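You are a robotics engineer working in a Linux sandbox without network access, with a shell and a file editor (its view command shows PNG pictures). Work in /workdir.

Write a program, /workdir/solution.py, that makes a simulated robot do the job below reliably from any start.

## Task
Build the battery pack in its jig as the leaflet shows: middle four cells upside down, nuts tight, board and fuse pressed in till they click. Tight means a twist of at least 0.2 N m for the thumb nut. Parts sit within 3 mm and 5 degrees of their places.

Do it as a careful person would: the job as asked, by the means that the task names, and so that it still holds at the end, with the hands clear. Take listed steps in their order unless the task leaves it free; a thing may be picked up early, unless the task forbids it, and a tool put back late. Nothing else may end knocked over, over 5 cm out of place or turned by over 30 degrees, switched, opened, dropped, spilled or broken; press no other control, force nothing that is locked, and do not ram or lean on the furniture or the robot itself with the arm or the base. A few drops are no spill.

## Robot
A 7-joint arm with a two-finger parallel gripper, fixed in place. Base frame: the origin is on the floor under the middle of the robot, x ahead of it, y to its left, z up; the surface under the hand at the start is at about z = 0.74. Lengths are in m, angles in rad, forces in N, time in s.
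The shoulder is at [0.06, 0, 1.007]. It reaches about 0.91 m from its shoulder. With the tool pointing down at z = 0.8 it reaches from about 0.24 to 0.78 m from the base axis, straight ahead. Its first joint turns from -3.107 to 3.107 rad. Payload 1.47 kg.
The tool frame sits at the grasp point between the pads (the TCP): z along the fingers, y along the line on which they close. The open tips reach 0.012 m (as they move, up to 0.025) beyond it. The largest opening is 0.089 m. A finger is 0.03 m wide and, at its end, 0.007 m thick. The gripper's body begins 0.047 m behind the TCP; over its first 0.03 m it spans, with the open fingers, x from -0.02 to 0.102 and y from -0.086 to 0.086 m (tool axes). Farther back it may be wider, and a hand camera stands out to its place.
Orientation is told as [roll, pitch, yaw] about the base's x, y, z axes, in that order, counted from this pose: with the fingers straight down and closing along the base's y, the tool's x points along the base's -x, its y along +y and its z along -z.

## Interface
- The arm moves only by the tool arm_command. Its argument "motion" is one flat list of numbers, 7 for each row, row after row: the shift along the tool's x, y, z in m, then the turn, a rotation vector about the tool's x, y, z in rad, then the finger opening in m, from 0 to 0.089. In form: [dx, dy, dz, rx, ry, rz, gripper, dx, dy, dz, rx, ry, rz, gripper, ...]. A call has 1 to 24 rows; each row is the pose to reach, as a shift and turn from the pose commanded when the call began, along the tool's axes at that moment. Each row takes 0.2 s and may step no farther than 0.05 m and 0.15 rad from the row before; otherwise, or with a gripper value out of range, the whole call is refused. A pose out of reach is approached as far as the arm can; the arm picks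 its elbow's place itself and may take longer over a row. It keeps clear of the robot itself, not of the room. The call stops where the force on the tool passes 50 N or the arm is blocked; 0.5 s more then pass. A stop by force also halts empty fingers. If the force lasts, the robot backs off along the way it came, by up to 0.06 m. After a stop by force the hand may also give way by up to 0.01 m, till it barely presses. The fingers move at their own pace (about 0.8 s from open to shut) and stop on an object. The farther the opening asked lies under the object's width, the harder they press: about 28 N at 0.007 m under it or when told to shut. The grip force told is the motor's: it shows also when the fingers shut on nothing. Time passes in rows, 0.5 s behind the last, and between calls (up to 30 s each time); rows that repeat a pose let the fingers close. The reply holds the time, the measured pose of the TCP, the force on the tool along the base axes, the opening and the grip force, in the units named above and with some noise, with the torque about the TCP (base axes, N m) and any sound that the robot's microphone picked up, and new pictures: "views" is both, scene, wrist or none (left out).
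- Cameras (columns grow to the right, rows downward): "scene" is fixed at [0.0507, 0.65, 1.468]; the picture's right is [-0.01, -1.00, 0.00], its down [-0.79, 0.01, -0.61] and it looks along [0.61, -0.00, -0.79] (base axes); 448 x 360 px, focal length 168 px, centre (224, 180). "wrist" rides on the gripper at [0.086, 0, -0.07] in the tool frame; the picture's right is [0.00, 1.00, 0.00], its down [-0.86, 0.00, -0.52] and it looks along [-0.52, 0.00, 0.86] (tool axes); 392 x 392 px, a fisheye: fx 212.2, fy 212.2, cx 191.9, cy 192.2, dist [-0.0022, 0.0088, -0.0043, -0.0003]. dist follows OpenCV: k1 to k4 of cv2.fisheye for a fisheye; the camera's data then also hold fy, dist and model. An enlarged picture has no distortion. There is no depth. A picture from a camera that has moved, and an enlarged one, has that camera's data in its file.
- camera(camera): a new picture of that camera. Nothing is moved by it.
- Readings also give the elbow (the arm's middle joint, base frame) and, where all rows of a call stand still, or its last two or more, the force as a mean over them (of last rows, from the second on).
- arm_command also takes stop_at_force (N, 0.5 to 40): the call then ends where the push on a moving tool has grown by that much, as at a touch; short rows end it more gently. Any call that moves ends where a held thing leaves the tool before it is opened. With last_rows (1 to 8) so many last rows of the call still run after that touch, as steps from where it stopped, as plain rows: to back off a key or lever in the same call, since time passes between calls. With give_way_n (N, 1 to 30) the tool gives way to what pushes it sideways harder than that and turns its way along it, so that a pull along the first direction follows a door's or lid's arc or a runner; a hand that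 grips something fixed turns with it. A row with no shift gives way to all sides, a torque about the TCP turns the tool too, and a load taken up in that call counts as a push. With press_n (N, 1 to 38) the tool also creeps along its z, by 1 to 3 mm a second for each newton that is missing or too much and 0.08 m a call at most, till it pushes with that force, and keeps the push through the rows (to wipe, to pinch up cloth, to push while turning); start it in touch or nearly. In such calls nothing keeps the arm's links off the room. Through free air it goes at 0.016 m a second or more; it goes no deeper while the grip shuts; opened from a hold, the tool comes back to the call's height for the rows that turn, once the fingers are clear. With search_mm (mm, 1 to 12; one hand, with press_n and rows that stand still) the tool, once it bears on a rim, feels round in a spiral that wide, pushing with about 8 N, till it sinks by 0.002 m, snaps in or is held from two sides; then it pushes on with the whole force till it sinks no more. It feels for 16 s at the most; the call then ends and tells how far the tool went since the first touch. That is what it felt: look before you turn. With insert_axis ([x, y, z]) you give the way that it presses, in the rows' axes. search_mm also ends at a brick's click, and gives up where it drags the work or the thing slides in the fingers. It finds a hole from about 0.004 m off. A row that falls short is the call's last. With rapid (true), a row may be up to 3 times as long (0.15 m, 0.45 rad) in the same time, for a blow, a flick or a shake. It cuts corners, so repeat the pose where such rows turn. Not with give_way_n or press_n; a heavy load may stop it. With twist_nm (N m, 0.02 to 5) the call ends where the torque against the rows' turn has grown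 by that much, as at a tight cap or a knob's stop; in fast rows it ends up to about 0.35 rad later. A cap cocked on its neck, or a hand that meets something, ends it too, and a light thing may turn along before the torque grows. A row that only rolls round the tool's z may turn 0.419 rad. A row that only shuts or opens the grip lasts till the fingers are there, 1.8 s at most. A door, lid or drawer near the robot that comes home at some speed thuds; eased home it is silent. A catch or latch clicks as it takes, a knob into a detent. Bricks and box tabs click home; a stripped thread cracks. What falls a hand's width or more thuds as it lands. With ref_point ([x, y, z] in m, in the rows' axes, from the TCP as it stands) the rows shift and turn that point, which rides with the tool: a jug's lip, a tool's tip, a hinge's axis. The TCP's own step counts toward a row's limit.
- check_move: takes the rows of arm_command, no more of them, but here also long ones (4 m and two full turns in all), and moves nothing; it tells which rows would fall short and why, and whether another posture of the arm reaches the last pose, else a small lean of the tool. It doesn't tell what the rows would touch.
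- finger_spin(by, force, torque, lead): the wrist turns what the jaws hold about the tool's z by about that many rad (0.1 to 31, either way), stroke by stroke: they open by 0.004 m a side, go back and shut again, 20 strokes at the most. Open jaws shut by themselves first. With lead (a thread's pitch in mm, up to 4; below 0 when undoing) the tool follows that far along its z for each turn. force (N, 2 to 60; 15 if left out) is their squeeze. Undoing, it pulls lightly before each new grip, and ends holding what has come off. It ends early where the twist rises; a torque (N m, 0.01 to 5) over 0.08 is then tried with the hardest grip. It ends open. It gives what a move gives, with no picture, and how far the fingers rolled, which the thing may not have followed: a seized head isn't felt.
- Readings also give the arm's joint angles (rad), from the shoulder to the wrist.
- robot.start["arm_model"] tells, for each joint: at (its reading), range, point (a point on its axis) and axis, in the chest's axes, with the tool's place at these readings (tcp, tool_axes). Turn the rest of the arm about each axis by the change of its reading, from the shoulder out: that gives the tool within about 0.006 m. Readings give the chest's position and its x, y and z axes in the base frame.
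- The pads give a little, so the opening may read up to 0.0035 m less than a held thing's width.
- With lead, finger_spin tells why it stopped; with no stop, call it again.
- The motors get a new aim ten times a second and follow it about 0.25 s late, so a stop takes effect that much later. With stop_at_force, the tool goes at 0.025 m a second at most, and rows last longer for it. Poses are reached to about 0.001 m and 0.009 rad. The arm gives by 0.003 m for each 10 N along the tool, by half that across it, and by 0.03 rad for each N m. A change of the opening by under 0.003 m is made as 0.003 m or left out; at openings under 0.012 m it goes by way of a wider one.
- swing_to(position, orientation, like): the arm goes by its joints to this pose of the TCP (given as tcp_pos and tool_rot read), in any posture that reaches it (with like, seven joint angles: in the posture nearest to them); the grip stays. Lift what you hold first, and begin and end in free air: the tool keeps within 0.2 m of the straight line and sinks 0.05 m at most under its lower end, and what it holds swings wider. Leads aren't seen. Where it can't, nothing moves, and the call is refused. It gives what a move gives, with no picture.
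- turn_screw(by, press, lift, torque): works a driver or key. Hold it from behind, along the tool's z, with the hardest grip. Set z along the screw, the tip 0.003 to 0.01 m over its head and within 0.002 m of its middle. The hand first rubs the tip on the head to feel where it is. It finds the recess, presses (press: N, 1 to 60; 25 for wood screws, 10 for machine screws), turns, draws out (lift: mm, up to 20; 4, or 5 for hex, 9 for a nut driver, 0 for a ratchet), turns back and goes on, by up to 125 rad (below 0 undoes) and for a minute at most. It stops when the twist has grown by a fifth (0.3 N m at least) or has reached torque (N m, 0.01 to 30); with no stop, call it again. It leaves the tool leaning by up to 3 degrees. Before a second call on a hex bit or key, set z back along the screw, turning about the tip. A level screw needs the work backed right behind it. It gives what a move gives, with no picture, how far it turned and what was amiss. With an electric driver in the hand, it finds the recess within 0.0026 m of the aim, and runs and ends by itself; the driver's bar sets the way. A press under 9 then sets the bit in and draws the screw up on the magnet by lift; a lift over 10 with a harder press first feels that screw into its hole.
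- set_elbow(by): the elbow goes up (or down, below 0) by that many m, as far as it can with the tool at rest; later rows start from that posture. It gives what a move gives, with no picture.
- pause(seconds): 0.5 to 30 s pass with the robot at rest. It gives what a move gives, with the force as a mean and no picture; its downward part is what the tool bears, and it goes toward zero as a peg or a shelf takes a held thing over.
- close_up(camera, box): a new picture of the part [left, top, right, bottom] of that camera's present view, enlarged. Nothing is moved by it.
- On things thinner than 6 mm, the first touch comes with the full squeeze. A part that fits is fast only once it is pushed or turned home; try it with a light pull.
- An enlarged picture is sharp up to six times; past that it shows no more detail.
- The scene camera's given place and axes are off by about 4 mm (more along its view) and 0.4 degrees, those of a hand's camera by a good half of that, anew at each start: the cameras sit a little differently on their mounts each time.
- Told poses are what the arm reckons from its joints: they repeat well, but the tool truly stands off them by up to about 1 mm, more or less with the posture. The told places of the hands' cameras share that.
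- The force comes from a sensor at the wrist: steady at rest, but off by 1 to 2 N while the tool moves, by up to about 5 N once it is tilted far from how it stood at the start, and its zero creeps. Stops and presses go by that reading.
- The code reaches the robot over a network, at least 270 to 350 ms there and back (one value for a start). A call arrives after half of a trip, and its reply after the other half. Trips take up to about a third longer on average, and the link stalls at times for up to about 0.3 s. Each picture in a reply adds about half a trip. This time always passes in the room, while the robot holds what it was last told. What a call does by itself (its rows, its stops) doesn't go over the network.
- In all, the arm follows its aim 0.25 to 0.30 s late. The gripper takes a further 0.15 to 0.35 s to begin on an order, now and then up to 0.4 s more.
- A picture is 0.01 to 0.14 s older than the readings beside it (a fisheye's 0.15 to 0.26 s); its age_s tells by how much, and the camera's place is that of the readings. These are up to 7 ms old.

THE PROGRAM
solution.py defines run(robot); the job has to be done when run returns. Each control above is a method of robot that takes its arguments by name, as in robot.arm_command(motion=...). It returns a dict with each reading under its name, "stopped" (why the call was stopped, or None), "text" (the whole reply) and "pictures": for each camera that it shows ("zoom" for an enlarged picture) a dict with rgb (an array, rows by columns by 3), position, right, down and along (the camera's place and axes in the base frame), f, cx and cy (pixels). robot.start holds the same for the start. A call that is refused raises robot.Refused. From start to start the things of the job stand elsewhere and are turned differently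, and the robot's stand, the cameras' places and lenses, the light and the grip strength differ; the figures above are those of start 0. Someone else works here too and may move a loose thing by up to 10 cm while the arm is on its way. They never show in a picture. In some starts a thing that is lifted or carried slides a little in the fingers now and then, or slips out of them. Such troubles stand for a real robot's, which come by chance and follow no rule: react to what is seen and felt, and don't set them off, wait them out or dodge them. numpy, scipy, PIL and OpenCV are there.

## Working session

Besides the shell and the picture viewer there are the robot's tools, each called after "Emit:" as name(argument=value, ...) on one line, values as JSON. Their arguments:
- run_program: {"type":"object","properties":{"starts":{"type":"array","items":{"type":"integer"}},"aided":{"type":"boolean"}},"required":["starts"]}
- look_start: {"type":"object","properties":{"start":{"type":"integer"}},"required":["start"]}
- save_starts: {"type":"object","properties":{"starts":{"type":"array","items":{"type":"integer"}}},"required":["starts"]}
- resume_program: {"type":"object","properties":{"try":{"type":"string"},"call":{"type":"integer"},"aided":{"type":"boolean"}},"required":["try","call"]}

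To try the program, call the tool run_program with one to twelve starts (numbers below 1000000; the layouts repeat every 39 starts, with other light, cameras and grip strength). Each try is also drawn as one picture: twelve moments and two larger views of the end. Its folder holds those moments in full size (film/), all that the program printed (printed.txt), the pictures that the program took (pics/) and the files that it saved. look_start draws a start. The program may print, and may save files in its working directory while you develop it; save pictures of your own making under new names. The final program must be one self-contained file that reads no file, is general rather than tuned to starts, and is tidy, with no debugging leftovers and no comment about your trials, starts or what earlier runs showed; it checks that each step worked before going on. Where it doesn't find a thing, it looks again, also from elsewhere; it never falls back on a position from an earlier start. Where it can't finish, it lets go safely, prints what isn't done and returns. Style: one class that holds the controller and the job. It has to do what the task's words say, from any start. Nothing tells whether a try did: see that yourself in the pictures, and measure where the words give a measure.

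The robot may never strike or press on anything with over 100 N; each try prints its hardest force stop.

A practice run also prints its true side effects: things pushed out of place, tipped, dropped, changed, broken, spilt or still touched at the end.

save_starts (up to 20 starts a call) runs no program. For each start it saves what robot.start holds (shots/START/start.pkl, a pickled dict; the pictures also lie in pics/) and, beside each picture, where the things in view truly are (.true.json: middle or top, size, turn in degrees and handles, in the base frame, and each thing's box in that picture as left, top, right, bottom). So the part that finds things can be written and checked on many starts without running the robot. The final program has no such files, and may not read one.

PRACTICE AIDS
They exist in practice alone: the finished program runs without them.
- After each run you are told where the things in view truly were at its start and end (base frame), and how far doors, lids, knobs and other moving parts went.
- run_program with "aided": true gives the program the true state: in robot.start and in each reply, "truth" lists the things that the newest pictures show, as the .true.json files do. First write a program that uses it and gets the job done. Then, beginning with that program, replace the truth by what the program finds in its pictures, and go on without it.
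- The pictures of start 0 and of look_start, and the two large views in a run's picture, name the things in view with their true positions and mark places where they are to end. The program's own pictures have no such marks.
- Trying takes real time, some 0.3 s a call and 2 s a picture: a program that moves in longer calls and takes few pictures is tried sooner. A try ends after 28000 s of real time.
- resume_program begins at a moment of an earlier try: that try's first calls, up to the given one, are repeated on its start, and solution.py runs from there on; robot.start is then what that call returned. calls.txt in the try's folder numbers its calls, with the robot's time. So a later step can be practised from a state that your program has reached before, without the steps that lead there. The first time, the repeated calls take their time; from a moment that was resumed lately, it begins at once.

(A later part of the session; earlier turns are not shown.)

```bash
cd /workdir && wc -l src/* && cat src/1_geom.py src/2_parts.py
```

```text
  223 src/1_geom.py
  251 src/2_parts.py
  241 src/3_vision.py
  218 src/4_arm.py
  205 src/5_see.py
  245 src/6_job.py
  106 src/9_dev.py
 1489 total
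"""Builds the battery pack in its jig, in the order of the leaflet.

The parts are found by colour in the wrist camera's pictures and then measured by fitting their
edges. Poses are 4 x 4 matrices in the base frame. A part's frame has z up as the part sits in the
pack, x towards the pack's red end and its origin in the middle of its foot.
"""
from contextlib import suppress
from functools import lru_cache
from itertools import product
from types import SimpleNamespace

import cv2
import numpy as np
from numpy.linalg import inv, norm
from scipy.spatial.transform import Rotation

MM = 0.001
TABLE = 0.74
OPEN = 0.089
FINGERS_DOWN = np.diag([-1.0, 1.0, -1.0])
STRAIGHT_ELBOW = 0.4


# ---------------------------------------------------------------- geometry

def twist(v):
    """The pose that shifts by v[:3] and turns by the rotation vector v[3:]."""
    T = np.eye(4)
    T[:3, :3] = cv2.Rodrigues(np.array(v[3:], float))[0]
    T[:3, 3] = v[:3]
    return T


def untwist(T):
    return np.r_[T[:3, 3], Rotation.from_matrix(T[:3, :3]).as_rotvec()]


def pose(x=0.0, y=0.0, z=0.0, yaw=0.0):
    return twist([x, y, z, 0, 0, yaw])


def pitch(degrees):
    return twist([0, 0, 0, 0, np.radians(degrees), 0])


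def raised(T, by):
    return pose(z=by) @ T


def apply(T, points):
    return np.asarray(points) @ T[:3, :3].T + T[:3, 3]


def wrap(angle):
    return (angle + np.pi) % (2 * np.pi) - np.pi


def yaw_of(T):
    """The way that a frame's x points, told by its y, which stays level when it is tilted."""
    return np.arctan2(-T[0, 1], T[1, 1])


def upright(T):
    return abs(T[2, 2]) > 0.9


def angle_between(A, B):
    return np.arccos(np.clip(((A[:3, :3] * B[:3, :3]).sum() - 1) / 2, -1, 1))


def apart(A, B):
    return norm(A[:2, 3] - B[:2, 3])


def tool_pose(x, y, z, heading, tilt=0.0):
    """Fingers down and the camera towards heading; a tilt (degrees) lifts the camera's side."""
    return pose(x, y, z, heading + np.pi) @ pitch(180 + tilt)


def heading_of(tool):
    return wrap(yaw_of(tool) + np.pi)


def turns(count):
    return np.arange(count) * 2 * np.pi / count


def grid(xs, ys, zs):
    return np.array(list(product(xs, ys, zs)), float) * MM


def box(x0, x1, y0, y1, z0, z1, rounding=0.0):
    """A solid, given in mm: its middle, half sizes and the radius of its upright edges, in m."""
    low, high = np.array([x0, y0, z0]) * MM, np.array([x1, y1, z1]) * MM
    return (low + high) / 2, (high - low) / 2, rounding * MM


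def distance_to(solid, points):
    middle, half, rounding = solid
    q = np.abs(points - middle) - half
    x, y, z = q[:, 0] + rounding, q[:, 1] + rounding, q[:, 2]
    side = np.hypot(np.maximum(x, 0), np.maximum(y, 0)) + np.minimum(np.maximum(x, y), 0) - rounding
    return np.hypot(np.maximum(side, 0), np.maximum(z, 0)) + np.minimum(np.maximum(side, z), 0)


def hides(solid, eye, points):
    """Which of the points the solid hides from the eye."""
    middle, half, rounding = solid
    half = half - np.array([rounding, rounding, 0]) * 0.15
    way = points - eye + 1e-12
    a, b = (middle - half - eye) / way, (middle + half - eye) / way
    enter, leave = np.minimum(a, b).max(-1), np.maximum(a, b).min(-1)
    return (enter < leave) & (enter > 0) & (enter < 1 - MM / norm(way, axis=-1))


def skin(solid, spacing):
    """Points spread over a solid's faces."""
    middle, half, _ = solid
    axes = [np.linspace(-h, h, int(np.ceil(2 * h / spacing)) + 1) for h in half]
    points = np.stack(np.meshgrid(*axes), -1).reshape(-1, 3)
    return points[(np.abs(points) > half - 1e-9).any(1)] + middle


# ---------------------------------------------------------------- the hand

def tip_of(gap):
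    """How far the fingertips, which swing on links, reach beyond the TCP at this opening."""
    return np.sqrt(0.055 ** 2 - (gap / 2 - 0.009) ** 2) - 0.030


def hand_solids(gap):
    """The fingers (first four), their links and the gripper's body, in the tool frame."""
    h, t = gap / 2 / MM, tip_of(gap) / MM
    solids = []
    for width, thick, z0, z1 in ((15, 7, t - 18, t), (16, 11, t - 40, t - 18),
                                 (18, 24, t - 58, t - 40), (20, 42, -77, t - 58)):
        solids += [box(-width, width, h, h + thick, z0, z1), box(-width, width, -h - thick, -h, z0, z1)]
    return solids + [box(-22, 22, -50, 50, -77, -42), box(-38, 38, -55, 55, -170, -52)]


@lru_cache(maxsize=None)
def hand_skin(gap):
    """Points on the fingers, and points on the rest of the hand, its camera and the wrist."""
    solids = hand_solids(gap)
    rest = [skin(s, 0.011) for s in solids[4:-1]]
    rest += [skin(s, 0.016) for s in (solids[-1], box(55, 104, -28, 28, -120, -55))]
    rest += [skin(box(-45, 45, -45, 45, -220, -170), 0.03), skin(box(-90, 90, -90, 90, -330, -220), 0.06)]
    return np.vstack([skin(s, 0.004) for s in solids[:4]]), np.vstack(rest)


def top_grasps(width, height, alongs=(0,), headings=(0, np.pi), leans=((0, 0),), frame=np.eye(4)):
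    """Grasps from above, with the fingers' lowest point at this height in a frame of the part (mm).

    A grasp is the tool's pose in the part's frame and the width between the pads. A lean is a tilt
    and a roll, in degrees.
    """
    grasps = []
    for (tilt, roll), along, heading in product(leans, alongs, headings):
        tool = tool_pose(0, 0, 0, heading, tilt) @ twist([0, 0, 0, np.radians(roll), 0, 0])
        tips = apply(tool, grid((-15, 15), (-width / 2, width / 2), [tip_of(width * MM) / MM]))
        shift = np.array([along, 0, height]) * MM - [*tips[:, :2].mean(0), tips[:, 2].min()]
        grasps.append(SimpleNamespace(tool=frame @ pose(*shift) @ tool, width=width * MM))
    return grasps


def slant_grasp(width, tilt, height, depth, frame=np.eye(4)):
    """A grasp by one corner of the fingers, which allows a quarter turn between lying and standing.

    With the part LYING, the tool has this tilt, and the corner is its lowest point: at this height
    on the part's z axis and by depth below it (mm).
    """
    tool = tool_pose(0, 0, 0, np.pi if tilt > 0 else 0, tilt)
    corner = apply(tool, [-np.sign(tilt) * 0.015, 0, tip_of(width * MM)])
    shift = np.array([height, 0, -depth]) * MM - corner
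    return SimpleNamespace(tool=frame @ inv(LYING) @ pose(*shift) @ tool, width=width * MM)


LYING = pitch(90)


# ---------------------------------------------------------------- the arm

def arm_of(start):
    """The arm's joints and its tool, in the base frame, at the readings of the arm's model."""
    model, chest, tool = start["arm_model"], pose(*start["chest position"]), np.eye(4)
    chest[:3, :3] = Rotation.from_matrix(np.transpose(start["chest axes"])).as_matrix()
    tool[:3, :3], tool[:3, 3] = Rotation.from_matrix(np.transpose(model["tool_axes"])).as_matrix(), model["tcp"]
    return SimpleNamespace(at=np.array(model["at"]), range=np.array(model["range"]), tool=chest @ tool,
                           points=apply(chest, model["point"]), axes=model["axis"] @ chest[:3, :3].T)


def forward(arm, joints):
    """The tool's pose at these joint angles, and a point and the direction of each joint's axis."""
    T, points, axes = np.eye(4), [], []
    for point, axis, angle in zip(arm.points, arm.axes, joints - arm.at):
        points.append(apply(T, point))
        axes.append(T[:3, :3] @ axis)
        step = twist([0, 0, 0, *axis * angle])
        step[:3, 3] = point - step[:3, :3] @ point
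        T = T @ step
    return T @ arm.tool, np.array(points), np.array(axes)


def posture(arm, tool):
    """Joint angles for a pose, elbow up and well within the joints' ranges; None if there are none."""
    wrist = apply(tool, [0, 0, -0.25]) - arm.points[1]
    if norm(wrist) > 0.74 or norm(wrist[:2]) < 0.2:
        return None
    azimuth = np.arctan2(wrist[1], wrist[0])
    joints = np.array([azimuth, 0.1, 0, 1.9, 0, 1.1, wrap(azimuth - heading_of(tool))])
    for round_ in range(40):
        reached, points, axes = forward(arm, joints)
        error = np.r_[tool[:3, 3] - reached[:3, 3], 0.3 * untwist(tool @ inv(reached))[3:]]
        J = np.r_[np.cross(axes, reached[:3, 3] - points).T, 0.3 * axes.T]
        solve = J.T @ inv(J @ J.T + 1e-4 * np.eye(6))
        ease = -joints * [0, 0, 0.5, 0, 0.1, 0, 0] * (round_ < 25)
        step = solve @ (error - J @ ease) + ease
        joints += step * min(1, 0.4 / (np.abs(step).max() + 1e-9))
        joints[6] = wrap(joints[6])
        if np.abs(step).max() < 0.003:
            break
    within = (joints > arm.range[:, 0] + 0.15).all() and (joints < arm.range[:, 1] - 0.15).all()
    return joints if norm(error) < MM and within and joints[3] > STRAIGHT_ELBOW + 0.25 else None

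# ---------------------------------------------------------------- the parts
#
# A part has marks (points, with the colours that they show) to find it by, and edges to measure it
# by. An edge point is a row: place, tangent, outward direction and the colour step that is expected
# from outside to inside (ANY where it isn't known). All sizes here are in mm.

MAT, GREY, DARK, RED, ORANGE, YELLOW, BLUE, TEAL, OTHER = (1 << k for k in range(9))
ANY = np.zeros(3)
BRIGHTER = np.ones(3) / 3
REDDER = np.array([1.0, -0.6, -0.4])
BLUER = np.array([0.0, -1.0, 1.0])
PALER = np.array([0.0, 0.4, 0.6])

POCKETS = [(x, y) for x in np.arange(-62.5, 63, 25) for y in (12.5, -12.5)]
STUDS = (-96, 96)


def but(colours):
    return 511 & ~colours


def circle(radius, z, count=8):
    return np.c_[radius * np.cos(turns(count)), radius * np.sin(turns(count)), np.full(count, z)] * MM


def border(hx, hy, z, nx, ny):
    return np.vstack([grid(np.linspace(-hx, hx, nx), (-hy, hy), [z]),
                      grid((-hx, hx), np.linspace(-hy, hy, ny + 2)[1:-1], [z])])


def edge_rows(points, tangent, outward, step):
    return np.hstack([np.broadcast_to(v, points.shape) for v in (points * MM, tangent, outward, step)])


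def line(a, b, outward, step, count):
    a, b = np.array(a, float), np.array(b, float)
    points = a + np.outer(np.arange(1, count + 1) / (count + 1), b - a)
    return edge_rows(points, (b - a) / norm(b - a), outward, step)


def ring(x, y, z, radius, step, count=16):
    out = circle(1 / MM, 0, count)
    return edge_rows(out * radius + [x, y, z], np.cross([0, 0, 1], out), out, step)


def rect(x0, x1, y0, y1, z, step, nx, ny):
    return np.vstack([line((x0, y0, z), (x1, y0, z), (0, -1, 0), step, nx),
                      line((x0, y1, z), (x1, y1, z), (0, 1, 0), step, nx),
                      line((x0, y0, z), (x0, y1, z), (-1, 0, 0), step, ny),
                      line((x1, y0, z), (x1, y1, z), (1, 0, 0), step, ny)])


def outline(low, high, eye, step, counts):
    """The edges of a block that stand against the background; counts for those along x, y and z."""
    ends, rows = np.array([low, high], float), [np.zeros((0, 12))]
    for k in np.nonzero(counts)[0]:
        i, j = (k + 1) % 3, (k + 2) % 3
        for si, sj in ((0, 0), (0, 1), (1, 0), (1, 1)):
            a, b, out = ends[0].copy(), ends[1].copy(), np.zeros(3)
            a[i] = b[i] = ends[si, i]
            a[j] = b[j] = ends[sj, j]
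            out[i], out[j] = 2 * si - 1, 2 * sj - 1
            if ((eye - a)[i] * out[i] > 0) != ((eye - a)[j] * out[j] > 0):
                rows.append(line(a, b, out, step, counts[k]))
    return np.vstack(rows)


def flanks(x, y, z0, z1, radius, eye, step, count):
    """The two lines along which an upright cylinder stands against the background."""
    way = eye[:2] - [x, y]
    if norm(way) < 1.5 * radius:
        return np.zeros((0, 12))
    angles = np.arctan2(way[1], way[0]) + np.array([-1, 1]) * np.arccos(radius / norm(way))
    outs = np.c_[np.cos(angles), np.sin(angles), [0, 0]]
    return np.vstack([line(o * radius + [x, y, z0], o * radius + [x, y, z1], o, step, count) for o in outs])


def facing(rows, eye):
    return rows[((eye * MM - rows[:, :3]) * rows[:, 6:9]).sum(1) > 0]


def jig_edges(eye):
    rows = [rect(104, 111, -26, 26, 25.8, REDDER, 2, 14)]
    rows += [ring(x, y, 25.8, 12.1, -BRIGHTER, 12) for x, y in POCKETS]
    for k, x in zip((-1, 1), STUDS):
        rows += [flanks(x, 0, 68, 90, 2.9, eye, ANY, 6), ring(x, 0, 62.8, 5.9, ANY, 12),
                 line((-105, 28 * k, 25.8), (105, 28 * k, 25.8), (0, k, 0), ANY, 20)]
    return rows


def cell_end(z, plus):
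    if plus:
        return [ring(0, 0, z, 9.55, REDDER, 24), ring(0, 0, z, 4.3, PALER, 12)]
    return [ring(0, 0, z, 7.2, BRIGHTER, 24)]


def cell_edges(eye):
    rows = [flanks(0, 0, 2, 68, 10.45, eye, ANY, 14)]
    for z, plus, seen in ((69.6, True, eye[2] > 80), (0.4, False, eye[2] < -10)):
        rows += cell_end(z, plus) if seen else [facing(ring(0, 0, z, 10.3, ANY, 24), eye)]
    return rows


def upper_edges(eye):
    return [outline((-112, -28, 0), (112, 28, 14), eye, ANY, (24, 8, 0)),
            rect(104, 111, -26, 26, 14, REDDER, 2, 12),
            rect(-75, 23.8, -25, 25, 14, ANY, 10, 8), rect(26.2, 75, -25, 25, 14, ANY, 5, 8),
            *[ring(x, 0, 14, 3.55, ANY, 10) for x in STUDS]]


def strip_edges(eye, half):
    rows = [rect(-half, half, -23.9, 23.9, 1.4, REDDER, int(half / 2), 12)]
    if abs(eye[1]) > 0.1 * eye[2]:
        y = np.sign(eye[1])
        rows += [line((-5.5, y, 20), (5.5, y, 20), (0, 0, 1), -BRIGHTER, 8),
                 line((8 * y, y, 4), (8 * y, y, 17), (y, 0, 0), -BRIGHTER, 6),
                 line((-8 * y, y, 4), (-8 * y, y, 17), (-y, 0, 0), -BRIGHTER, 6)]
    return rows


def lid_edges(eye):
    return [outline((-112, -28, 0), (112, 28, 5), eye, ANY, (24, 8, 0)),
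            rect(105, 111, -26, 26, 5, np.array([0, -1, 0]), 2, 12),
            *[rect(x - 9.6, x + 9.6, -2.6, 2.6, 5, ANY, 6, 2) for x in (-25, 50)],
            *[ring(x, 0, 5, 3.55, ANY, 10) for x in STUDS]]


def nut_edges(eye):
    return [ring(0, 0, 15, 12.1, ANY, 28), ring(0, 0, 15, 3.35, ANY, 14)]


def board_edges(eye):
    rows = [outline((-52, -22, 4), (52, 22, 5.6), eye, BLUER, (22, 10, 0))]
    rows += [line((-23, 13.1 * k, 18.8), (1, 13.1 * k, 18.8), (0, k, 0), BRIGHTER, 6) for k in (-1, 1)]
    rows += [rect(x - 8, x + 8, y - 0.8, y + 0.8, 10.8, np.array([1, 0, -0.3]), 4, 1)
             for x in (-37.5, 37.5) for y in (-3.5, 3.5)]
    return rows


def fuse_edges(eye):
    rows = [outline((-2.0, -9.2, 6.6), (2.0, 9.2, 16.5), eye, REDDER, (0, 0, 8))]
    head = outline((-2.6, -9.55, 16.7), (2.6, 9.55, 18.9), eye, REDDER, (3, 12, 0))
    rows.append(head[head[:, 8] > 0])
    for y in (-4.6, 4.6):
        blade = outline((-0.3, y - 2.65, 0), (0.3, y + 2.65, 6.5), eye, ANY, (0, 4, 4))
        blade = blade[blade[:, 8] <= 0]
        rows.append(blade[~hides(box(-2.1, 2.1, -9.3, 9.3, 6.5, 19), eye * MM, blade[:, :3])])
    return rows


def leaflet_edges(eye):
    return [line((-215, 0, 2), (215, 0, 2), (0, -1, 0), BRIGHTER, 30),
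            *[line((215 * k, 0, 2), (215 * k, 70, 133), (k, 0, 0), BRIGHTER, 10) for k in (-1, 1)]]


def part(name, edges, solids, marks, symmetry=1, rest=np.eye(4), grasps=(), rough=()):
    """A kind of thing, resting in one way.

    symmetry is the number of equal turns about its z (0 where it is round), and rest its pose over
    the surface. Its grasps serve to put it into the pack, the rough ones only to move it about.
    """
    points = np.vstack([skin(solid, 0.011) for solid in solids])
    return SimpleNamespace(name=name, edges=edges, solids=solids, marks=marks, symmetry=symmetry, rest=rest,
                           grasps=list(grasps), rough=list(rough), skin=points,
                           corners=np.array(list(product(*zip(points.min(0), points.max(0))))))


def strip(name, half):
    return part(name, lambda eye: strip_edges(eye, half),
                [box(-half, half, -24, 24, 0, 1.5), box(-8, 8, -1, 1, 0, 20)],
                [(border(half - 4, 20, 1.5, int(half / 5), 3), ORANGE),
                 (grid((-half - 4, half + 4), (-16, -8, 0, 8, 16), [1.5]), but(ORANGE)),
                 (grid(np.linspace(6 - half, half - 6, 6), (-28, 28), [1.5]), but(ORANGE))], 2,
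                grasps=top_grasps(2, 7, leans=TILTS), rough=top_grasps(16, 4, leans=TILTS, frame=CROSSWISE))


def cell(name, marks, **more):
    return part(name, cell_edges, [box(-10.5, 10.5, -10.5, 10.5, 0, 70, 10.5)], marks, 0, **more)


TILTS = [(tilt, 0) for tilt in (0, 10, -10, 20, -20, 30)]
ROLLS = [(tilt, roll) for roll in (4, -4, 8, -8) for tilt in (0, 12, -12, 24)]
CROSSWISE = pose(yaw=np.pi / 2)
UPSIDE_DOWN = pose(z=0.07) @ pitch(180)
CELL_LYING = pose(z=0.0105) @ LYING @ pose(z=-0.035)
FUSE_LYING = pose(z=0.0022) @ pitch(87.5) @ pose(z=-0.012)
PLUS_END = [slant_grasp(21, tilt, 61, 7) for tilt in (60, 50, 65)]
MINUS_END = [slant_grasp(21, tilt, 61, 7, UPSIDE_DOWN) for tilt in (60, 50, 65)]

LEAFLET = part("leaflet", leaflet_edges,
               [box(-218, 218, 0.53 * z - 1, 160, z, z + 30) for z in range(0, 270, 30)],
               [(grid(np.linspace(-190, 190, 9), [4], [8]), GREY),
                (np.vstack([grid((-207, 207), [0.53 * z], [z]) for z in (15, 35, 55, 75)]), GREY),
                (grid(np.linspace(-200, 200, 11), [-14], [0]), MAT),
                (np.vstack([grid((-230, 230), [0.53 * z - 4], [z]) for z in (5, 20, 35)]), MAT)])
JIG = part("jig", jig_edges,
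           [box(-140, 140, -40, 40, -8, 5), box(-120, 120, -37, 37, 0, 12), box(-112, 112, -28, 28, 0, 26),
            *[box(x - 6, x + 6, -6, 6, 0, 63, 6) for x in STUDS],
            *[box(x - 3, x + 3, -3, 3, 0, 93, 3) for x in STUDS]],
           [(grid([107.5], (-20, -14, 14, 20), [26]), RED),
            (grid((-104, -84, 84), (-20, -14, 14, 20), [26]), DARK),
            (grid((-132, 132), (-14, -7, 7, 14), [0]), GREY),
            (grid((-90, -45, 0, 45, 90), (-56, 56), [5]), but(DARK))], rest=pose(z=0.008))
TRAY = part("tray", lambda eye: [outline((-87, -66, 0), (87, 66, 21), eye, BRIGHTER, (20, 16, 0))],
            [box(-87, 87, -66, 66, 0, 21)],
            [(border(82, 61, 21, 7, 4), GREY | TEAL), (grid((-42, 0, 42), (-21, 21), [21]), but(MAT)),
             (grid((-98, 98), (-40, -20, 0, 20, 40), [10]), but(GREY)),
             (grid((-60, -30, 0, 30, 60), (-77, 77), [10]), but(GREY))], 2)
REST = part("lid rest", lambda eye: [outline((-90, -20, -18), (150, 20, 0), eye, BRIGHTER, (24, 6, 0))],
            [box(-90, 150, -20, 20, -18, 0), box(115, 150, -20, 20, 0, 8)],
            [(grid(np.linspace(-84, 144, 12), (-14, 0, 14), [0]), GREY),
             (grid(np.linspace(-80, 140, 8), (-26, 26), [-5]), but(GREY)),
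             (grid((-98, 158), (-10, 0, 10), [-5]), but(GREY))], rest=pose(z=0.018))
CELL = cell("cell", [(circle(7, 70), RED), (circle(1.5, 70, 4), GREY), (circle(13.5, 70), but(RED))],
            grasps=top_grasps(21, 59, headings=[0]) + top_grasps(21, 56, headings=[0], leans=TILTS[1::2]))
LYING_CELL = cell("lying cell", [(grid([-9], (-5, 5), np.linspace(6, 64, 8)), TEAL),
                                 (grid([0], (-15, 15), np.linspace(6, 64, 6)), but(TEAL)),
                                 (grid([0], (-4, 4), (-9, 79)), but(TEAL))],
                  rest=CELL_LYING, rough=top_grasps(21, 3, leans=TILTS + ROLLS, frame=inv(CELL_LYING)))
UPPER = part("upper cell holder", upper_edges, [box(-112, 112, -28, 28, 0, 14)],
             [(grid([107.5], (-20, -10, 0, 10, 20), [14]), RED),
              (grid((-106, -85, 85), (-21, -12, 12, 21), [14]), GREY),
              (grid((-50, -25, 0, 50), [0], [9]), GREY), (border(121, 37, 7, 8, 2), but(GREY))],
             grasps=top_grasps(56, 2, (0, 20, -20, 40, -40), leans=TILTS[:3] + ROLLS),
             rough=top_grasps(56, 2, (60, -60), leans=TILTS))
LID = part("clamp lid", lid_edges, [box(-112, 112, -28, 28, 0, 5)],
           [(grid([108], (-20, -10, 0, 10, 20), [5]), RED | ORANGE),
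            (grid(np.linspace(-106, 96, 8), (-21, 21), [5]), YELLOW), (border(119, 35, 3, 8, 2), but(YELLOW))],
           grasps=top_grasps(56, -3, (0, 20, -20, 40, -40)) + top_grasps(56, 0.8, (0, 20, -20))
           + top_grasps(56, -6, (0, 30, -30), leans=TILTS[1:3] + ROLLS))
BOARD = part("circuit board", board_edges,
             [box(-52, 52, -22, 22, 0, 5.6), box(-23, 1, -13.1, 13.1, 0, 18.8), box(9.5, 19.5, -12, 12, 0, 14.8)],
             [(np.vstack([grid((-47, -36, 36, 47), (-17, 17), [5.6]), grid((-48, 48), (-10, 10), [5.6])]), BLUE),
              (grid((-19, -11, -3), (-9, 0, 9), [17]), GREY), (grid([14.5], (-8, -3, 3, 8), [14.8]), DARK),
              (border(57, 27, 4, 6, 2), but(BLUE))],
             grasps=top_grasps(26.2, 8, [-11], leans=TILTS),
             rough=top_grasps(42.5, 9, leans=TILTS[3:], frame=pose(-0.0018) @ CROSSWISE)
             + top_grasps(26.2, 7.5, [-11], leans=ROLLS))
LONG_STRIP, SHORT_STRIP = strip("long copper strip", 48.2), strip("short copper strip", 23.2)
NUT = part("thumb nut", nut_edges, [box(-13, 13, -13, 13, 0, 15, 13)],
           [(circle(8.5, 15, 10), YELLOW), (circle(17, 15, 10), but(YELLOW | GREY))], 0,
           grasps=top_grasps(26, 4, headings=[0]), rough=top_grasps(26, 2, headings=[0], leans=TILTS[1:]))
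FUSE = part("fuse", fuse_edges, [box(-2.8, 2.8, -9.6, 9.6, 6.5, 19), box(-0.4, 0.4, -7.3, 7.3, 0, 6.5)],
            [(grid([-2], (-6.5, 0, 6.5), (9, 12.5, 16.5)), ORANGE), (grid([0], (-4.6, 4.6), (1.8, 3.6)), GREY),
             (grid([0], (-14, 14), (9, 12.5, 16)), but(ORANGE | RED)), (grid([0], (-5, 5), (1.5, 24)), but(ORANGE | RED))],
            2, FUSE_LYING, [slant_grasp(19, tilt, 13.5, 1.3) for tilt in (62, 57)],
            top_grasps(19, 0.8, (0, 8, -8), leans=TILTS, frame=inv(FUSE_LYING)))

# Things are sought in this order: what may hide or carry another comes first.
SOUGHT = [LEAFLET, JIG, TRAY, CELL, UPPER, LID, REST, BOARD, LYING_CELL, LONG_STRIP, SHORT_STRIP, NUT, FUSE]
```

```bash
cd /workdir && cat src/3_vision.py src/4_arm.py
```

```text
# ---------------------------------------------------------------- pictures

MAT_COLOUR = np.array([76, 130, 102]) / 255
PLAN_REACH = 0.42


def camera_pose(picture):
    T = np.eye(4)
    T[:3, :3] = Rotation.from_matrix(np.c_[picture["right"], picture["down"], picture["along"]]).as_matrix()
    T[:3, 3] = picture["position"]
    return T


def make_view(picture, camera):
    return SimpleNamespace(image=picture["rgb"].astype(np.float32) / 255, camera=camera, blockers=[],
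                           f=np.array([picture["f"], picture.get("fy", picture["f"])]),
                           centre=np.array([picture["cx"], picture["cy"]]) - 0.5,
                           dist=picture["dist"] if picture.get("model") == "fisheye" else None)


def bent(dist, angle):
    return np.polyval([*dist[::-1], 1], angle ** 2)


def project(view, points):
    p = (points - view.camera[:3, 3]) @ view.camera[:3, :3]
    if view.dist is None:
        return view.centre + view.f * p[..., :2] / np.maximum(p[..., 2:], 1e-6)
    radius = norm(p[..., :2], axis=-1, keepdims=True) + 1e-12
    angle = np.arctan2(radius, p[..., 2:])
    return view.centre + view.f * p[..., :2] / radius * angle * bent(view.dist, np.minimum(angle, 1.3))


def rays(view, pixels):
    """Unit rays through these pixels, in the camera's axes."""
    xy = (pixels - view.centre) / view.f
    radius = norm(xy, axis=-1, keepdims=True) + 1e-12
    angle = np.arctan(radius) if view.dist is None else radius / bent(view.dist, radius / bent(view.dist, radius))
    return np.concatenate([xy / radius * np.sin(angle), np.cos(angle)], -1)


def in_picture(view, points):
    pixels = project(view, points)
    inside = (pixels > 4).all(-1) & (pixels < np.array(view.image.shape[1::-1]) - 5).all(-1)
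    return inside if view.dist is None else inside & (norm(pixels - view.centre, axis=-1) < 1.0 * view.f[0])


def in_sight(view, points, owner=None):
    """Which points are in the picture and hidden by nothing that is known, but for their owner."""
    seen = in_picture(view, points)
    for thing, T, solids in view.blockers:
        if thing is not owner or thing is None:
            back = inv(T)
            eye, local = apply(back, view.camera[:3, 3]), apply(back, points)
            for solid in solids:
                seen &= ~hides(solid, eye, local)
    return seen


def colours_of(image):
    """The colour class of each pixel, with the green mat as the standard for cast and exposure."""
    r, g, b = np.moveaxis(image, -1, 0)
    green = (g > 1.3 * r) & (g > 1.08 * b) & (g > 0.2)
    if green.sum() > 2000:
        image = image * (MAT_COLOUR / np.median(image[green], 0)).astype(np.float32)
    hue, strength, value = np.moveaxis(cv2.cvtColor(image, cv2.COLOR_RGB2HSV), -1, 0)
    classes = np.array([RED, ORANGE, YELLOW, OTHER, MAT, TEAL, BLUE, OTHER, RED], np.uint16)
    colours = classes[np.digitize(hue, [11, 36, 70, 115, 170, 203, 250, 330])]
    colours[strength < 0.23] = GREY
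    colours[(value < 0.2) | ((value < 0.38) & (strength < 0.3))] = DARK
    return colours


def shows(view, points, colours):
    """Whether most of these points show one of these colours."""
    pixels = project(view, points)[None].astype(np.float32)
    return (cv2.remap(colours_of(view.image), pixels, None, cv2.INTER_NEAREST) & colours > 0).mean() > 0.5


def plan_of(view, hidden):
    """The picture's colours laid out on the table's plane, a mm to a pixel; 0 where nothing shows."""
    steps = np.arange(-PLAN_REACH, PLAN_REACH, MM)
    x, y = np.meshgrid(steps + view.camera[0, 3], steps + view.camera[1, 3], indexing="ij")
    pixels = project(view, np.stack([x, y, np.full_like(x, TABLE)], -1)).astype(np.float32)
    shown = cv2.remap((~hidden).astype(np.uint8), pixels, None, cv2.INTER_NEAREST) > 0
    image = cv2.remap(cv2.GaussianBlur(view.image, (0, 0), 0.5), pixels, None, cv2.INTER_LINEAR)
    colours = colours_of(image * shown[..., None]) * shown
    colours[[0, -1]] = colours[:, [0, -1]] = 0
    return colours


def on_plan(view, places, heights):
    """The plan's colours for points at these places (x + iy) and heights."""
    eye, last = view.camera[:3, 3], len(view.plan) - 1
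    scale = (eye[2] - TABLE) / np.maximum(eye[2] - heights, 0.01) / MM
    at = (places - eye[0] - 1j * eye[1]) * scale + (PLAN_REACH / MM + 0.5) * (1 + 1j)
    return view.plan[np.clip(at.real, 0, last).astype(int), np.clip(at.imag, 0, last).astype(int)]


def match(view, points, colours, spots, yaws):
    """The share of these marks that show their colours, for each spot and yaw."""
    places = (points[:, 0] + 1j * points[:, 1]) * np.exp(1j * yaws)[:, None] + spots @ [[1], [1j]]
    shown = on_plan(view, places, points[:, 2])
    return ((shown & colours) > 0).sum(1) / np.maximum((shown > 0).sum(1), 0.75 * len(points))


def candidates(view, part, height, least):
    """Poses, best first, at which the marks of a part resting at this height agree with the view."""
    rest, symmetry = raised(part.rest, height), part.symmetry if upright(part.rest) else 1
    marks = [(apply(rest, points), colours) for points, colours in part.marks]
    (anchor, *_), colour = marks[0]
    size = max(norm(points[:, :2], axis=1).max() for points, _ in marks)
    stride = int(np.clip(size / 0.012, 2, 6))
    area = (view.plan & colour > 0).astype(np.uint8)
    if size > 0.03:
        area -= cv2.erode(area, np.ones((19, 19), np.uint8))
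    eye = view.camera[:3, 3]
    seeds = np.argwhere(area[::stride, ::stride]) * stride * MM - PLAN_REACH
    seeds = seeds * (eye[2] - anchor[2]) / (eye[2] - TABLE) + eye[:2]
    count = int(np.clip(size / 0.0012, 24, 120)) // symmetry if symmetry else 1
    yaws = np.repeat(turns(count) / max(symmetry, 1), len(seeds))
    arm = (anchor[0] + 1j * anchor[1]) * np.exp(1j * yaws)
    spots, score = np.tile(seeds, (count, 1)) - np.c_[arm.real, arm.imag], np.ones(len(yaws))
    for group in marks:
        score = score * match(view, *group, spots, yaws)
        spots, yaws, score = spots[score > least], yaws[score > least], score[score > least]
    found = []
    while len(score) and len(found) < 20:
        best = score.argmax()
        near = norm(spots - spots[best], axis=1) < max(0.5 * size, 0.012)
        turn = wrap((yaws - yaws[best]) * symmetry) / max(symmetry, 1)
        alike = near & (score > 0.85 * score[best]) & (np.abs(turn) < 0.4)
        found.append((score[best], pose(*spots[alike].mean(0), 0, yaws[best] + turn[alike].mean()) @ rest))
        spots, yaws, score = spots[~near], yaws[~near], score[~near]
    return found


def trace(view, thing, T, reach):
    """Seeks a thing's edges in a view, within reach (m) of where the pose T puts them.

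    Gives the edge points that are in sight, for each the normal (camera axes) of the plane of sight
    through the edge that was found, and whether one was found.
    """
    eye = view.camera[:3, 3]
    rows = np.vstack(thing.part.edges(apply(inv(T), eye) / MM))
    rows = rows[in_sight(view, apply(T, rows[:, :3]), thing)]
    if not len(rows):
        return rows[:, :3], rows[:, :3], np.zeros(0, bool)
    points = apply(T, rows[:, :3])
    pixels = project(view, points)
    along = project(view, points + 1e-4 * rows[:, 3:6] @ T[:3, :3].T) - pixels
    along /= norm(along, axis=1, keepdims=True) + 1e-12
    across = along[:, ::-1] * [1, -1]
    outward = project(view, points + 1e-4 * rows[:, 6:9] @ T[:3, :3].T) - pixels
    across *= np.where((outward * across).sum(1, keepdims=True) < 0, -1, 1)
    reach = max(1.5, reach * view.f[0] / norm(points - eye, axis=1).mean())
    offsets = np.arange(-reach - 1.5, reach + 1.6, 0.5)
    at = pixels[:, None] + offsets[:, None] * across[:, None]
    profile = sum(cv2.remap(view.image, (at + k * along[:, None]).astype(np.float32), None, cv2.INTER_CUBIC)
                  for k in (-1, 0, 1)) / 3
    step, offsets = profile[:, :-4] - profile[:, 4:], offsets[3:-3]
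    step = np.where(rows[:, 9:].any(1)[:, None], (step * rows[:, None, 9:]).sum(2), norm(step, axis=2) / 1.7)
    before, here, after = step[:, :-2], step[:, 1:-1], step[:, 2:]
    peaks = here * (here >= before) * (here > after)
    best = np.arange(len(rows)), (peaks * np.exp(-0.5 * (offsets / reach) ** 2)).argmax(1)
    bend = np.minimum(before[best] - 2 * here[best] + after[best], -1e-6)
    hit = pixels + (offsets[best[1]] + np.clip((before[best] - after[best]) / bend, -1, 1) / 4)[:, None] * across
    normals = np.cross(rays(view, hit - along), rays(view, hit + along))
    return rows[:, :3], normals / (norm(normals, axis=1, keepdims=True) + 1e-12), peaks[best] > 0.035


def misses(view, T, points, normals):
    """By how many pixels points miss their planes of sight, and how a twist of the base frame about
    its origin changes that."""
    points, normals = apply(T, points), normals @ view.camera[:3, :3].T
    way = points - view.camera[:3, 3]
    scale = view.f[0] / norm(way, axis=1)
    return (way * normals).sum(1) * scale, points, normals * scale[:, None]


def slopes(frame, points, normals):
    """The change of the misses with a twist of the points in this frame."""
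    return np.c_[normals @ frame[:3, :3], np.cross(points - frame[:3, 3], normals) @ frame[:3, :3]]


def weights(view, miss, found, points, reach):
    width = np.maximum(0.6, 0.35 * reach * view.f[0] / norm(points - view.camera[:3, 3], axis=1))
    return found / (1 + (miss / width) ** 2) ** 2 / width ** 2


def fit(views, thing, T, slack, reach=0.004, frame=None):
    """Fits a thing's edges to views, from the pose T on. Gives the pose and the share of edges met.

    slack tells how far it may shift and turn on each axis of the frame (else: level, at the thing).
    """
    frame = pose(*T[:3, 3]) if frame is None else frame
    stiffness, change = 1 / np.maximum(slack, 1e-7) ** 2, np.zeros(6)
    start = inv(frame) @ T
    for reach in np.geomspace(reach, 0.0005, 4):
        traces = [trace(view, thing, T, reach) for view in views]
        for _ in range(4):
            normal, pull, met = np.diag(stiffness), -stiffness * change, []
            for view, (local, normals, found) in zip(views, traces):
                miss, points, normals = misses(view, T, local, normals)
                J = slopes(frame @ pose(*change[:3]), points, normals)
                w = weights(view, miss, found, points, reach) * min(1, 12 / max(len(miss), 1))
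                normal, pull = normal + J.T @ (J * w[:, None]), pull - J.T @ (w * miss)
                met += list(found & (np.abs(miss) < 0.6 + view.f[0] / 1000))
            change = change + np.linalg.solve(normal, pull)
            T = frame @ twist(change) @ start
    return T, sum(met) / max(len(met), 15)


def fit_mount(views, jig):
    """Fits the jig's pose and the error of the camera's mount to views from several sides.

    Each view also gets a small error of its own, as the arm doesn't stand quite where it reckons.
    """
    told, T, error = [view.camera for view in views], jig.pose, np.zeros((len(views) + 1, 6))
    slack = np.r_[[0.01] * 3, 1e-7, 1e-7, 0.05, [0.0015] * 3, [0.003] * 3,
                  np.tile([0.0002] * 3 + [0.0003] * 3, len(views))]
    for reach in (0.004, 0.003, 0.002, 0.001, 0.0006, 0.0005):
        traces = [trace(view, jig, T, reach) for view in views]
        for _ in range(4):
            normal, pull, met = np.diag(1 / slack ** 2), -np.r_[np.zeros(6), error.ravel()] / slack ** 2, []
            for k, (view, (local, normals, found)) in enumerate(zip(views, traces)):
                miss, points, normals = misses(view, T, local, normals)
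                J = np.zeros((len(miss), len(slack)))
                J[:, :6] = slopes(T, points, normals)
                J[:, 6:12] = J[:, 12 + 6 * k:18 + 6 * k] = -slopes(view.camera, points, normals)
                w = weights(view, miss, found, points, reach)
                normal, pull = normal + J.T @ (J * w[:, None]), pull - J.T @ (w * miss)
                met += list(found & (np.abs(miss) < 1))
            change = np.linalg.solve(normal, pull)
            T, error = T @ twist(change[:6]), error + change[6:].reshape(-1, 6)
            for view, camera, own in zip(views, told, error[1:]):
                view.camera = camera @ twist(error[0] + own)
    print('mount', (error[0] * 1000).round(2), 'own', np.abs(error[1:] * 1000).max(0).round(2))  #DBG
    return T, twist(error[0]), np.mean(met)



# ---------------------------------------------------------------- the job

CRUISE = TABLE + 0.135
HOVER = 0.06
SPARE = 0.013
MAP_STEP, MAP_REACH = 0.004, 1.1
FIXED = (LEAFLET, JIG, TRAY, REST)
ON_SURFACE = [0.01, 0.01, 0.0002, 0.002, 0.002, 0.2]
ANYHOW = [0.005, 0.005, 0.005, 0.1, 0.1, 0.2]
IN_PLACE = [0.0005, 0.0005, 0.0005, 0.004, 0.004, 0.01]


class PackBuilder:
    """Drives the arm, keeps a map of the things on the table and builds the pack.

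    A step that doesn't work out raises RuntimeError and is then tried again.
    """

    def __init__(self, robot):
        self.robot, self.arm = robot, arm_of(robot.start)
        self.things, self.ghosts, self.shunned = [], [], []
        self.jig = self.held = self.grasp = None
        self.mat = np.zeros((round(2 * MAP_REACH / MAP_STEP),) * 2, bool)
        self.note(robot.start)
        self.aim, self.opening = self.tool, OPEN
        self.lens = robot.start["pictures"]["wrist"]
        self.mount, self.mount_error = inv(self.tool) @ camera_pose(self.lens), np.eye(4)

    # ------------------------------------------------------------ moving

    def note(self, reply):
        self.tool = pose(*reply["tcp_pos"])
        self.tool[:3, :3] = Rotation.from_euler("xyz", reply["tool_rot"]).as_matrix() @ FINGERS_DOWN
        self.joints, self.gap = np.array(reply["joint angles"]), reply["finger_gap"]
        if self.held:
            self.held.pose = self.tool @ inv(self.grasp.tool)
        return reply

    def call(self, control, **arguments):
        """Runs one of the robot's controls that move, and keeps track of the pose it then aims at."""
        try:
            reply = self.note(getattr(self.robot, control)(**arguments))
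        except self.robot.Refused as refusal:
            raise RuntimeError(f"{control} was refused: {refusal}") from None
        return reply

    def follow(self, way, **options):
        """Goes through these poses, a row for each. Gives the reply; "stopped" tells of a stop."""
        for first in range(0, len(way), 24):
            rows = [[*untwist(inv(self.aim) @ T), self.opening] for T in way[first:first + 24]]
            reply = self.call("arm_command", motion=np.ravel(rows).tolist(), **options)
            self.aim = way[first + len(rows) - 1]
            if reply["stopped"] or norm(self.aim[:3, 3] - self.tool[:3, 3]) > 0.002:
                self.aim = self.tool
            if reply["stopped"]:
                break
        if self.held and (self.gap < self.grasp.width - 0.005 or "left the tool" in (reply["stopped"] or "")):
            self.forget(self.held)
            name, self.held = self.held.part.name, None
            raise RuntimeError(f"the {name} slipped out of the fingers")
        return reply

    def line(self, start, goal, pace):
        step = untwist(inv(start) @ goal)
        count = int(np.ceil(max(norm(step[:3]) / pace, norm(step[3:]) / 0.12, 0.5)))
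        return [start @ twist(step * k / count) for k in range(1, count + 1)]

    def move(self, goal, pace=0.03):
        """Goes straight to a pose through free air."""
        for _ in range(2):
            stopped = self.follow(self.line(self.aim, goal, pace))["stopped"]
            if stopped or norm(goal[:3, 3] - self.tool[:3, 3]) < 0.002:
                break
        if stopped or norm(goal[:3, 3] - self.tool[:3, 3]) > 0.005:
            self.shunned.append(goal)
            raise RuntimeError(f"the arm didn't get where it should: {stopped}")

    def feel(self, goal, force=6, pace=0.003):
        """Goes straight to a pose, or till it touches something. Gives how far it stayed short."""
        self.follow(self.line(self.aim, goal, pace), stop_at_force=force)
        return norm(goal[:3, 3] - self.tool[:3, 3])

    def settle(self, goal, within=0.00035):
        """Comes at a pose anew till it is met closely, as the arm leaves out very small steps."""
        for attempt in range(7):
            error = np.r_[goal[:2, 3] - self.tool[:2, 3], 0]
            turn = untwist(goal @ inv(self.tool))[3:]
            if norm(error) < within * (1 + attempt / 8) and norm(turn) < 0.007:
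                return
            offset = self.aim[:3, 3] - goal[:3, 3] if attempt else np.zeros(3)
            aim = pose(*(offset + error * min(attempt, 1) / 3)) @ goal
            aside = pose(*(0.003 * np.sign(error)[:2]), 0.003) @ aim @ pose(yaw=0.02 * (-1) ** attempt)
            self.follow([aside, aside, aim, aim])

    def grip(self, opening):
        self.opening = float(np.clip(opening, 0, OPEN))
        self.follow([self.aim])

    def aloft(self, tool):
        """The pose over this one at which the hand and its load clear all but the leaflet."""
        tool = raised(tool, max(0.0, CRUISE - self.body(tool)[:, 2].min()))
        inward = np.r_[self.arm.points[0, :2] - tool[:2, 3], 0]
        for way in (0, 0.01, -0.01, 0.02, -0.02, 0.04, -0.04, 0.07, -0.07):
            shifted = pose(*inward / norm(inward) * way) @ tool
            if posture(self.arm, shifted) is not None:
                return shifted
        return tool

    def swing(self, goal, splits=3):
        """Goes to a pose by the joints, by way of further poses where the direct way isn't clear."""
        joints = posture(self.arm, goal)
        if joints is None:
            raise RuntimeError("a pose is out of reach")
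        way = [forward(self.arm, angles)[0] for angles in np.linspace(self.joints, joints, 17)]
        if self.is_clear(way[1:-1], 0.015):
            angles = Rotation.from_matrix(goal[:3, :3] @ FINGERS_DOWN).as_euler("xyz")
            try:
                reply = self.call("swing_to", position=goal[:3, 3].tolist(), orientation=angles.tolist(),
                                  like=joints.tolist())
            except RuntimeError:
                pass
            else:
                self.aim = self.tool if reply["stopped"] else goal
                if reply["stopped"]:
                    self.follow([self.aim])
                    raise RuntimeError(f"a swing was stopped: {reply['stopped']}")
                return
        if not splits:
            self.shunned.append(goal)
            raise RuntimeError("there is no clear way to a pose")
        middle, shoulder = way[8].copy(), self.arm.points[0, :2]
        out = (way[0][:2, 3] + goal[:2, 3]) / 2 - shoulder
        middle[:2, 3] = shoulder + out * np.clip(norm(out), 0.42, 0.52) / norm(out)
        middle[2, 3] = max(way[0][2, 3], goal[2, 3]) + 0.02
        self.swing(self.aloft(middle), splits - 1)
        self.swing(goal, splits - 1)

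    def travel(self, goal):
        """Goes to a pose: straight where it is near and the way is clear, else up, across and down."""
        near = apart(self.aim, goal) < 0.12 and angle_between(self.aim, goal) < 0.3
        if not (near and self.is_clear(self.line(self.aim, goal, 0.01), 0.006)):
            self.rise()
            self.swing(self.aloft(goal))
        if norm(untwist(inv(self.aim) @ goal)) > 1e-4:
            self.move(goal)

    def rise(self):
        over = self.aloft(self.aim)
        if over[2, 3] > self.aim[2, 3] + 0.005:
            self.move(over)

    # ------------------------------------------------------------ room for the hand

    def body(self, tool):
        """Points on the hand and on what it holds, with the tool at this pose."""
        points = list(hand_skin(round(self.gap, 3)))
        if self.held:
            points.append(apply(inv(self.grasp.tool), self.held.part.skin))
        return apply(tool, np.vstack(points))

    def room(self, points, own=None):
        """The least distance, up to 3 cm, of these points from the table and the things on the map."""
        least = min(0.03, points[:, 2].min() - TABLE)
        for thing in self.things:
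            if thing is not own and thing is not self.held:
                ends = apply(thing.pose, thing.part.corners)
                near = points[((points > ends.min(0) - least) & (points < ends.max(0) + least)).all(1)]
                if len(near):
                    near = apply(inv(thing.pose), near)
                    least = min(least, *[distance_to(solid, near).min() for solid in thing.part.solids])
        return least

    def is_clear(self, way, margin):
        return all(self.room(self.body(tool)) > margin for tool in way)

    def has_room(self, tool, width, spare, own=None):
        """Whether the hand, gripping this width and opened by spare, keeps clear of everything."""
        for gap in (width + spare, width):
            fingers, rest = (apply(tool, points) for points in hand_skin(round(gap, 3)))
            if self.room(fingers + [0, 0, 0.0015], own) < 0.002 or self.room(rest, own) < 0.007:
                return False
        return True

    def reaches(self, tool):
        """Whether the arm gets to this pose and to the one from which it comes down to it."""
        if any(apart(tool, bad) < 0.02 and angle_between(tool, bad) < 0.1 for bad in self.shunned):
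            return False
        low = posture(self.arm, tool)
        high = None if low is None else posture(self.arm, raised(tool, HOVER))
        return high is not None and np.abs(high - low).max() < 0.8

    def equals(self, part, T):
        """The poses that a part's symmetry makes the same as T."""
        return [T @ pose(yaw=yaw) for yaw in turns((part.symmetry or 24) if upright(T) else 1)]

    def ways_to_take(self, thing, grasps):
        """The poses of a thing, grasps and openings with which the hand can take it, best first."""
        for grasp, spare in product(grasps, (SPARE + 0.005, SPARE, SPARE - 0.006)):
            poses = sorted(self.equals(thing.part, thing.pose), key=lambda T: angle_between(T @ grasp.tool, self.aim))
            for T in poses:
                if self.reaches(T @ grasp.tool) and self.has_room(T @ grasp.tool, grasp.width, spare, thing):
                    yield T, grasp, min(spare, SPARE)

    def free_spots(self, size):
        """Places on the mat, in easy reach, with this much room around them; the roomiest first."""
        free = self.mat.astype(np.uint8)
        for thing in self.things:
            if thing is not self.held:
                corners = (apply(thing.pose, thing.part.corners)[:, 1::-1] + MAP_REACH) / MAP_STEP
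                cv2.fillConvexPoly(free, cv2.convexHull(corners.astype(np.int32)), 0)
        room = cv2.distanceTransform(free, cv2.DIST_L2, 5)[::5, ::5] * MAP_STEP
        spots, room = np.argwhere(room > size) * 5 * MAP_STEP - MAP_REACH, room[room > size]
        radius = norm(spots - self.arm.points[0, :2], axis=1)
        cost = 0.05 * norm(spots - self.jig.pose[:2, 3], axis=1) - np.minimum(room, 0.08)
        easy = (radius > 0.33) & (radius < 0.62)
        return spots[easy][cost[easy].argsort()][:60]
```

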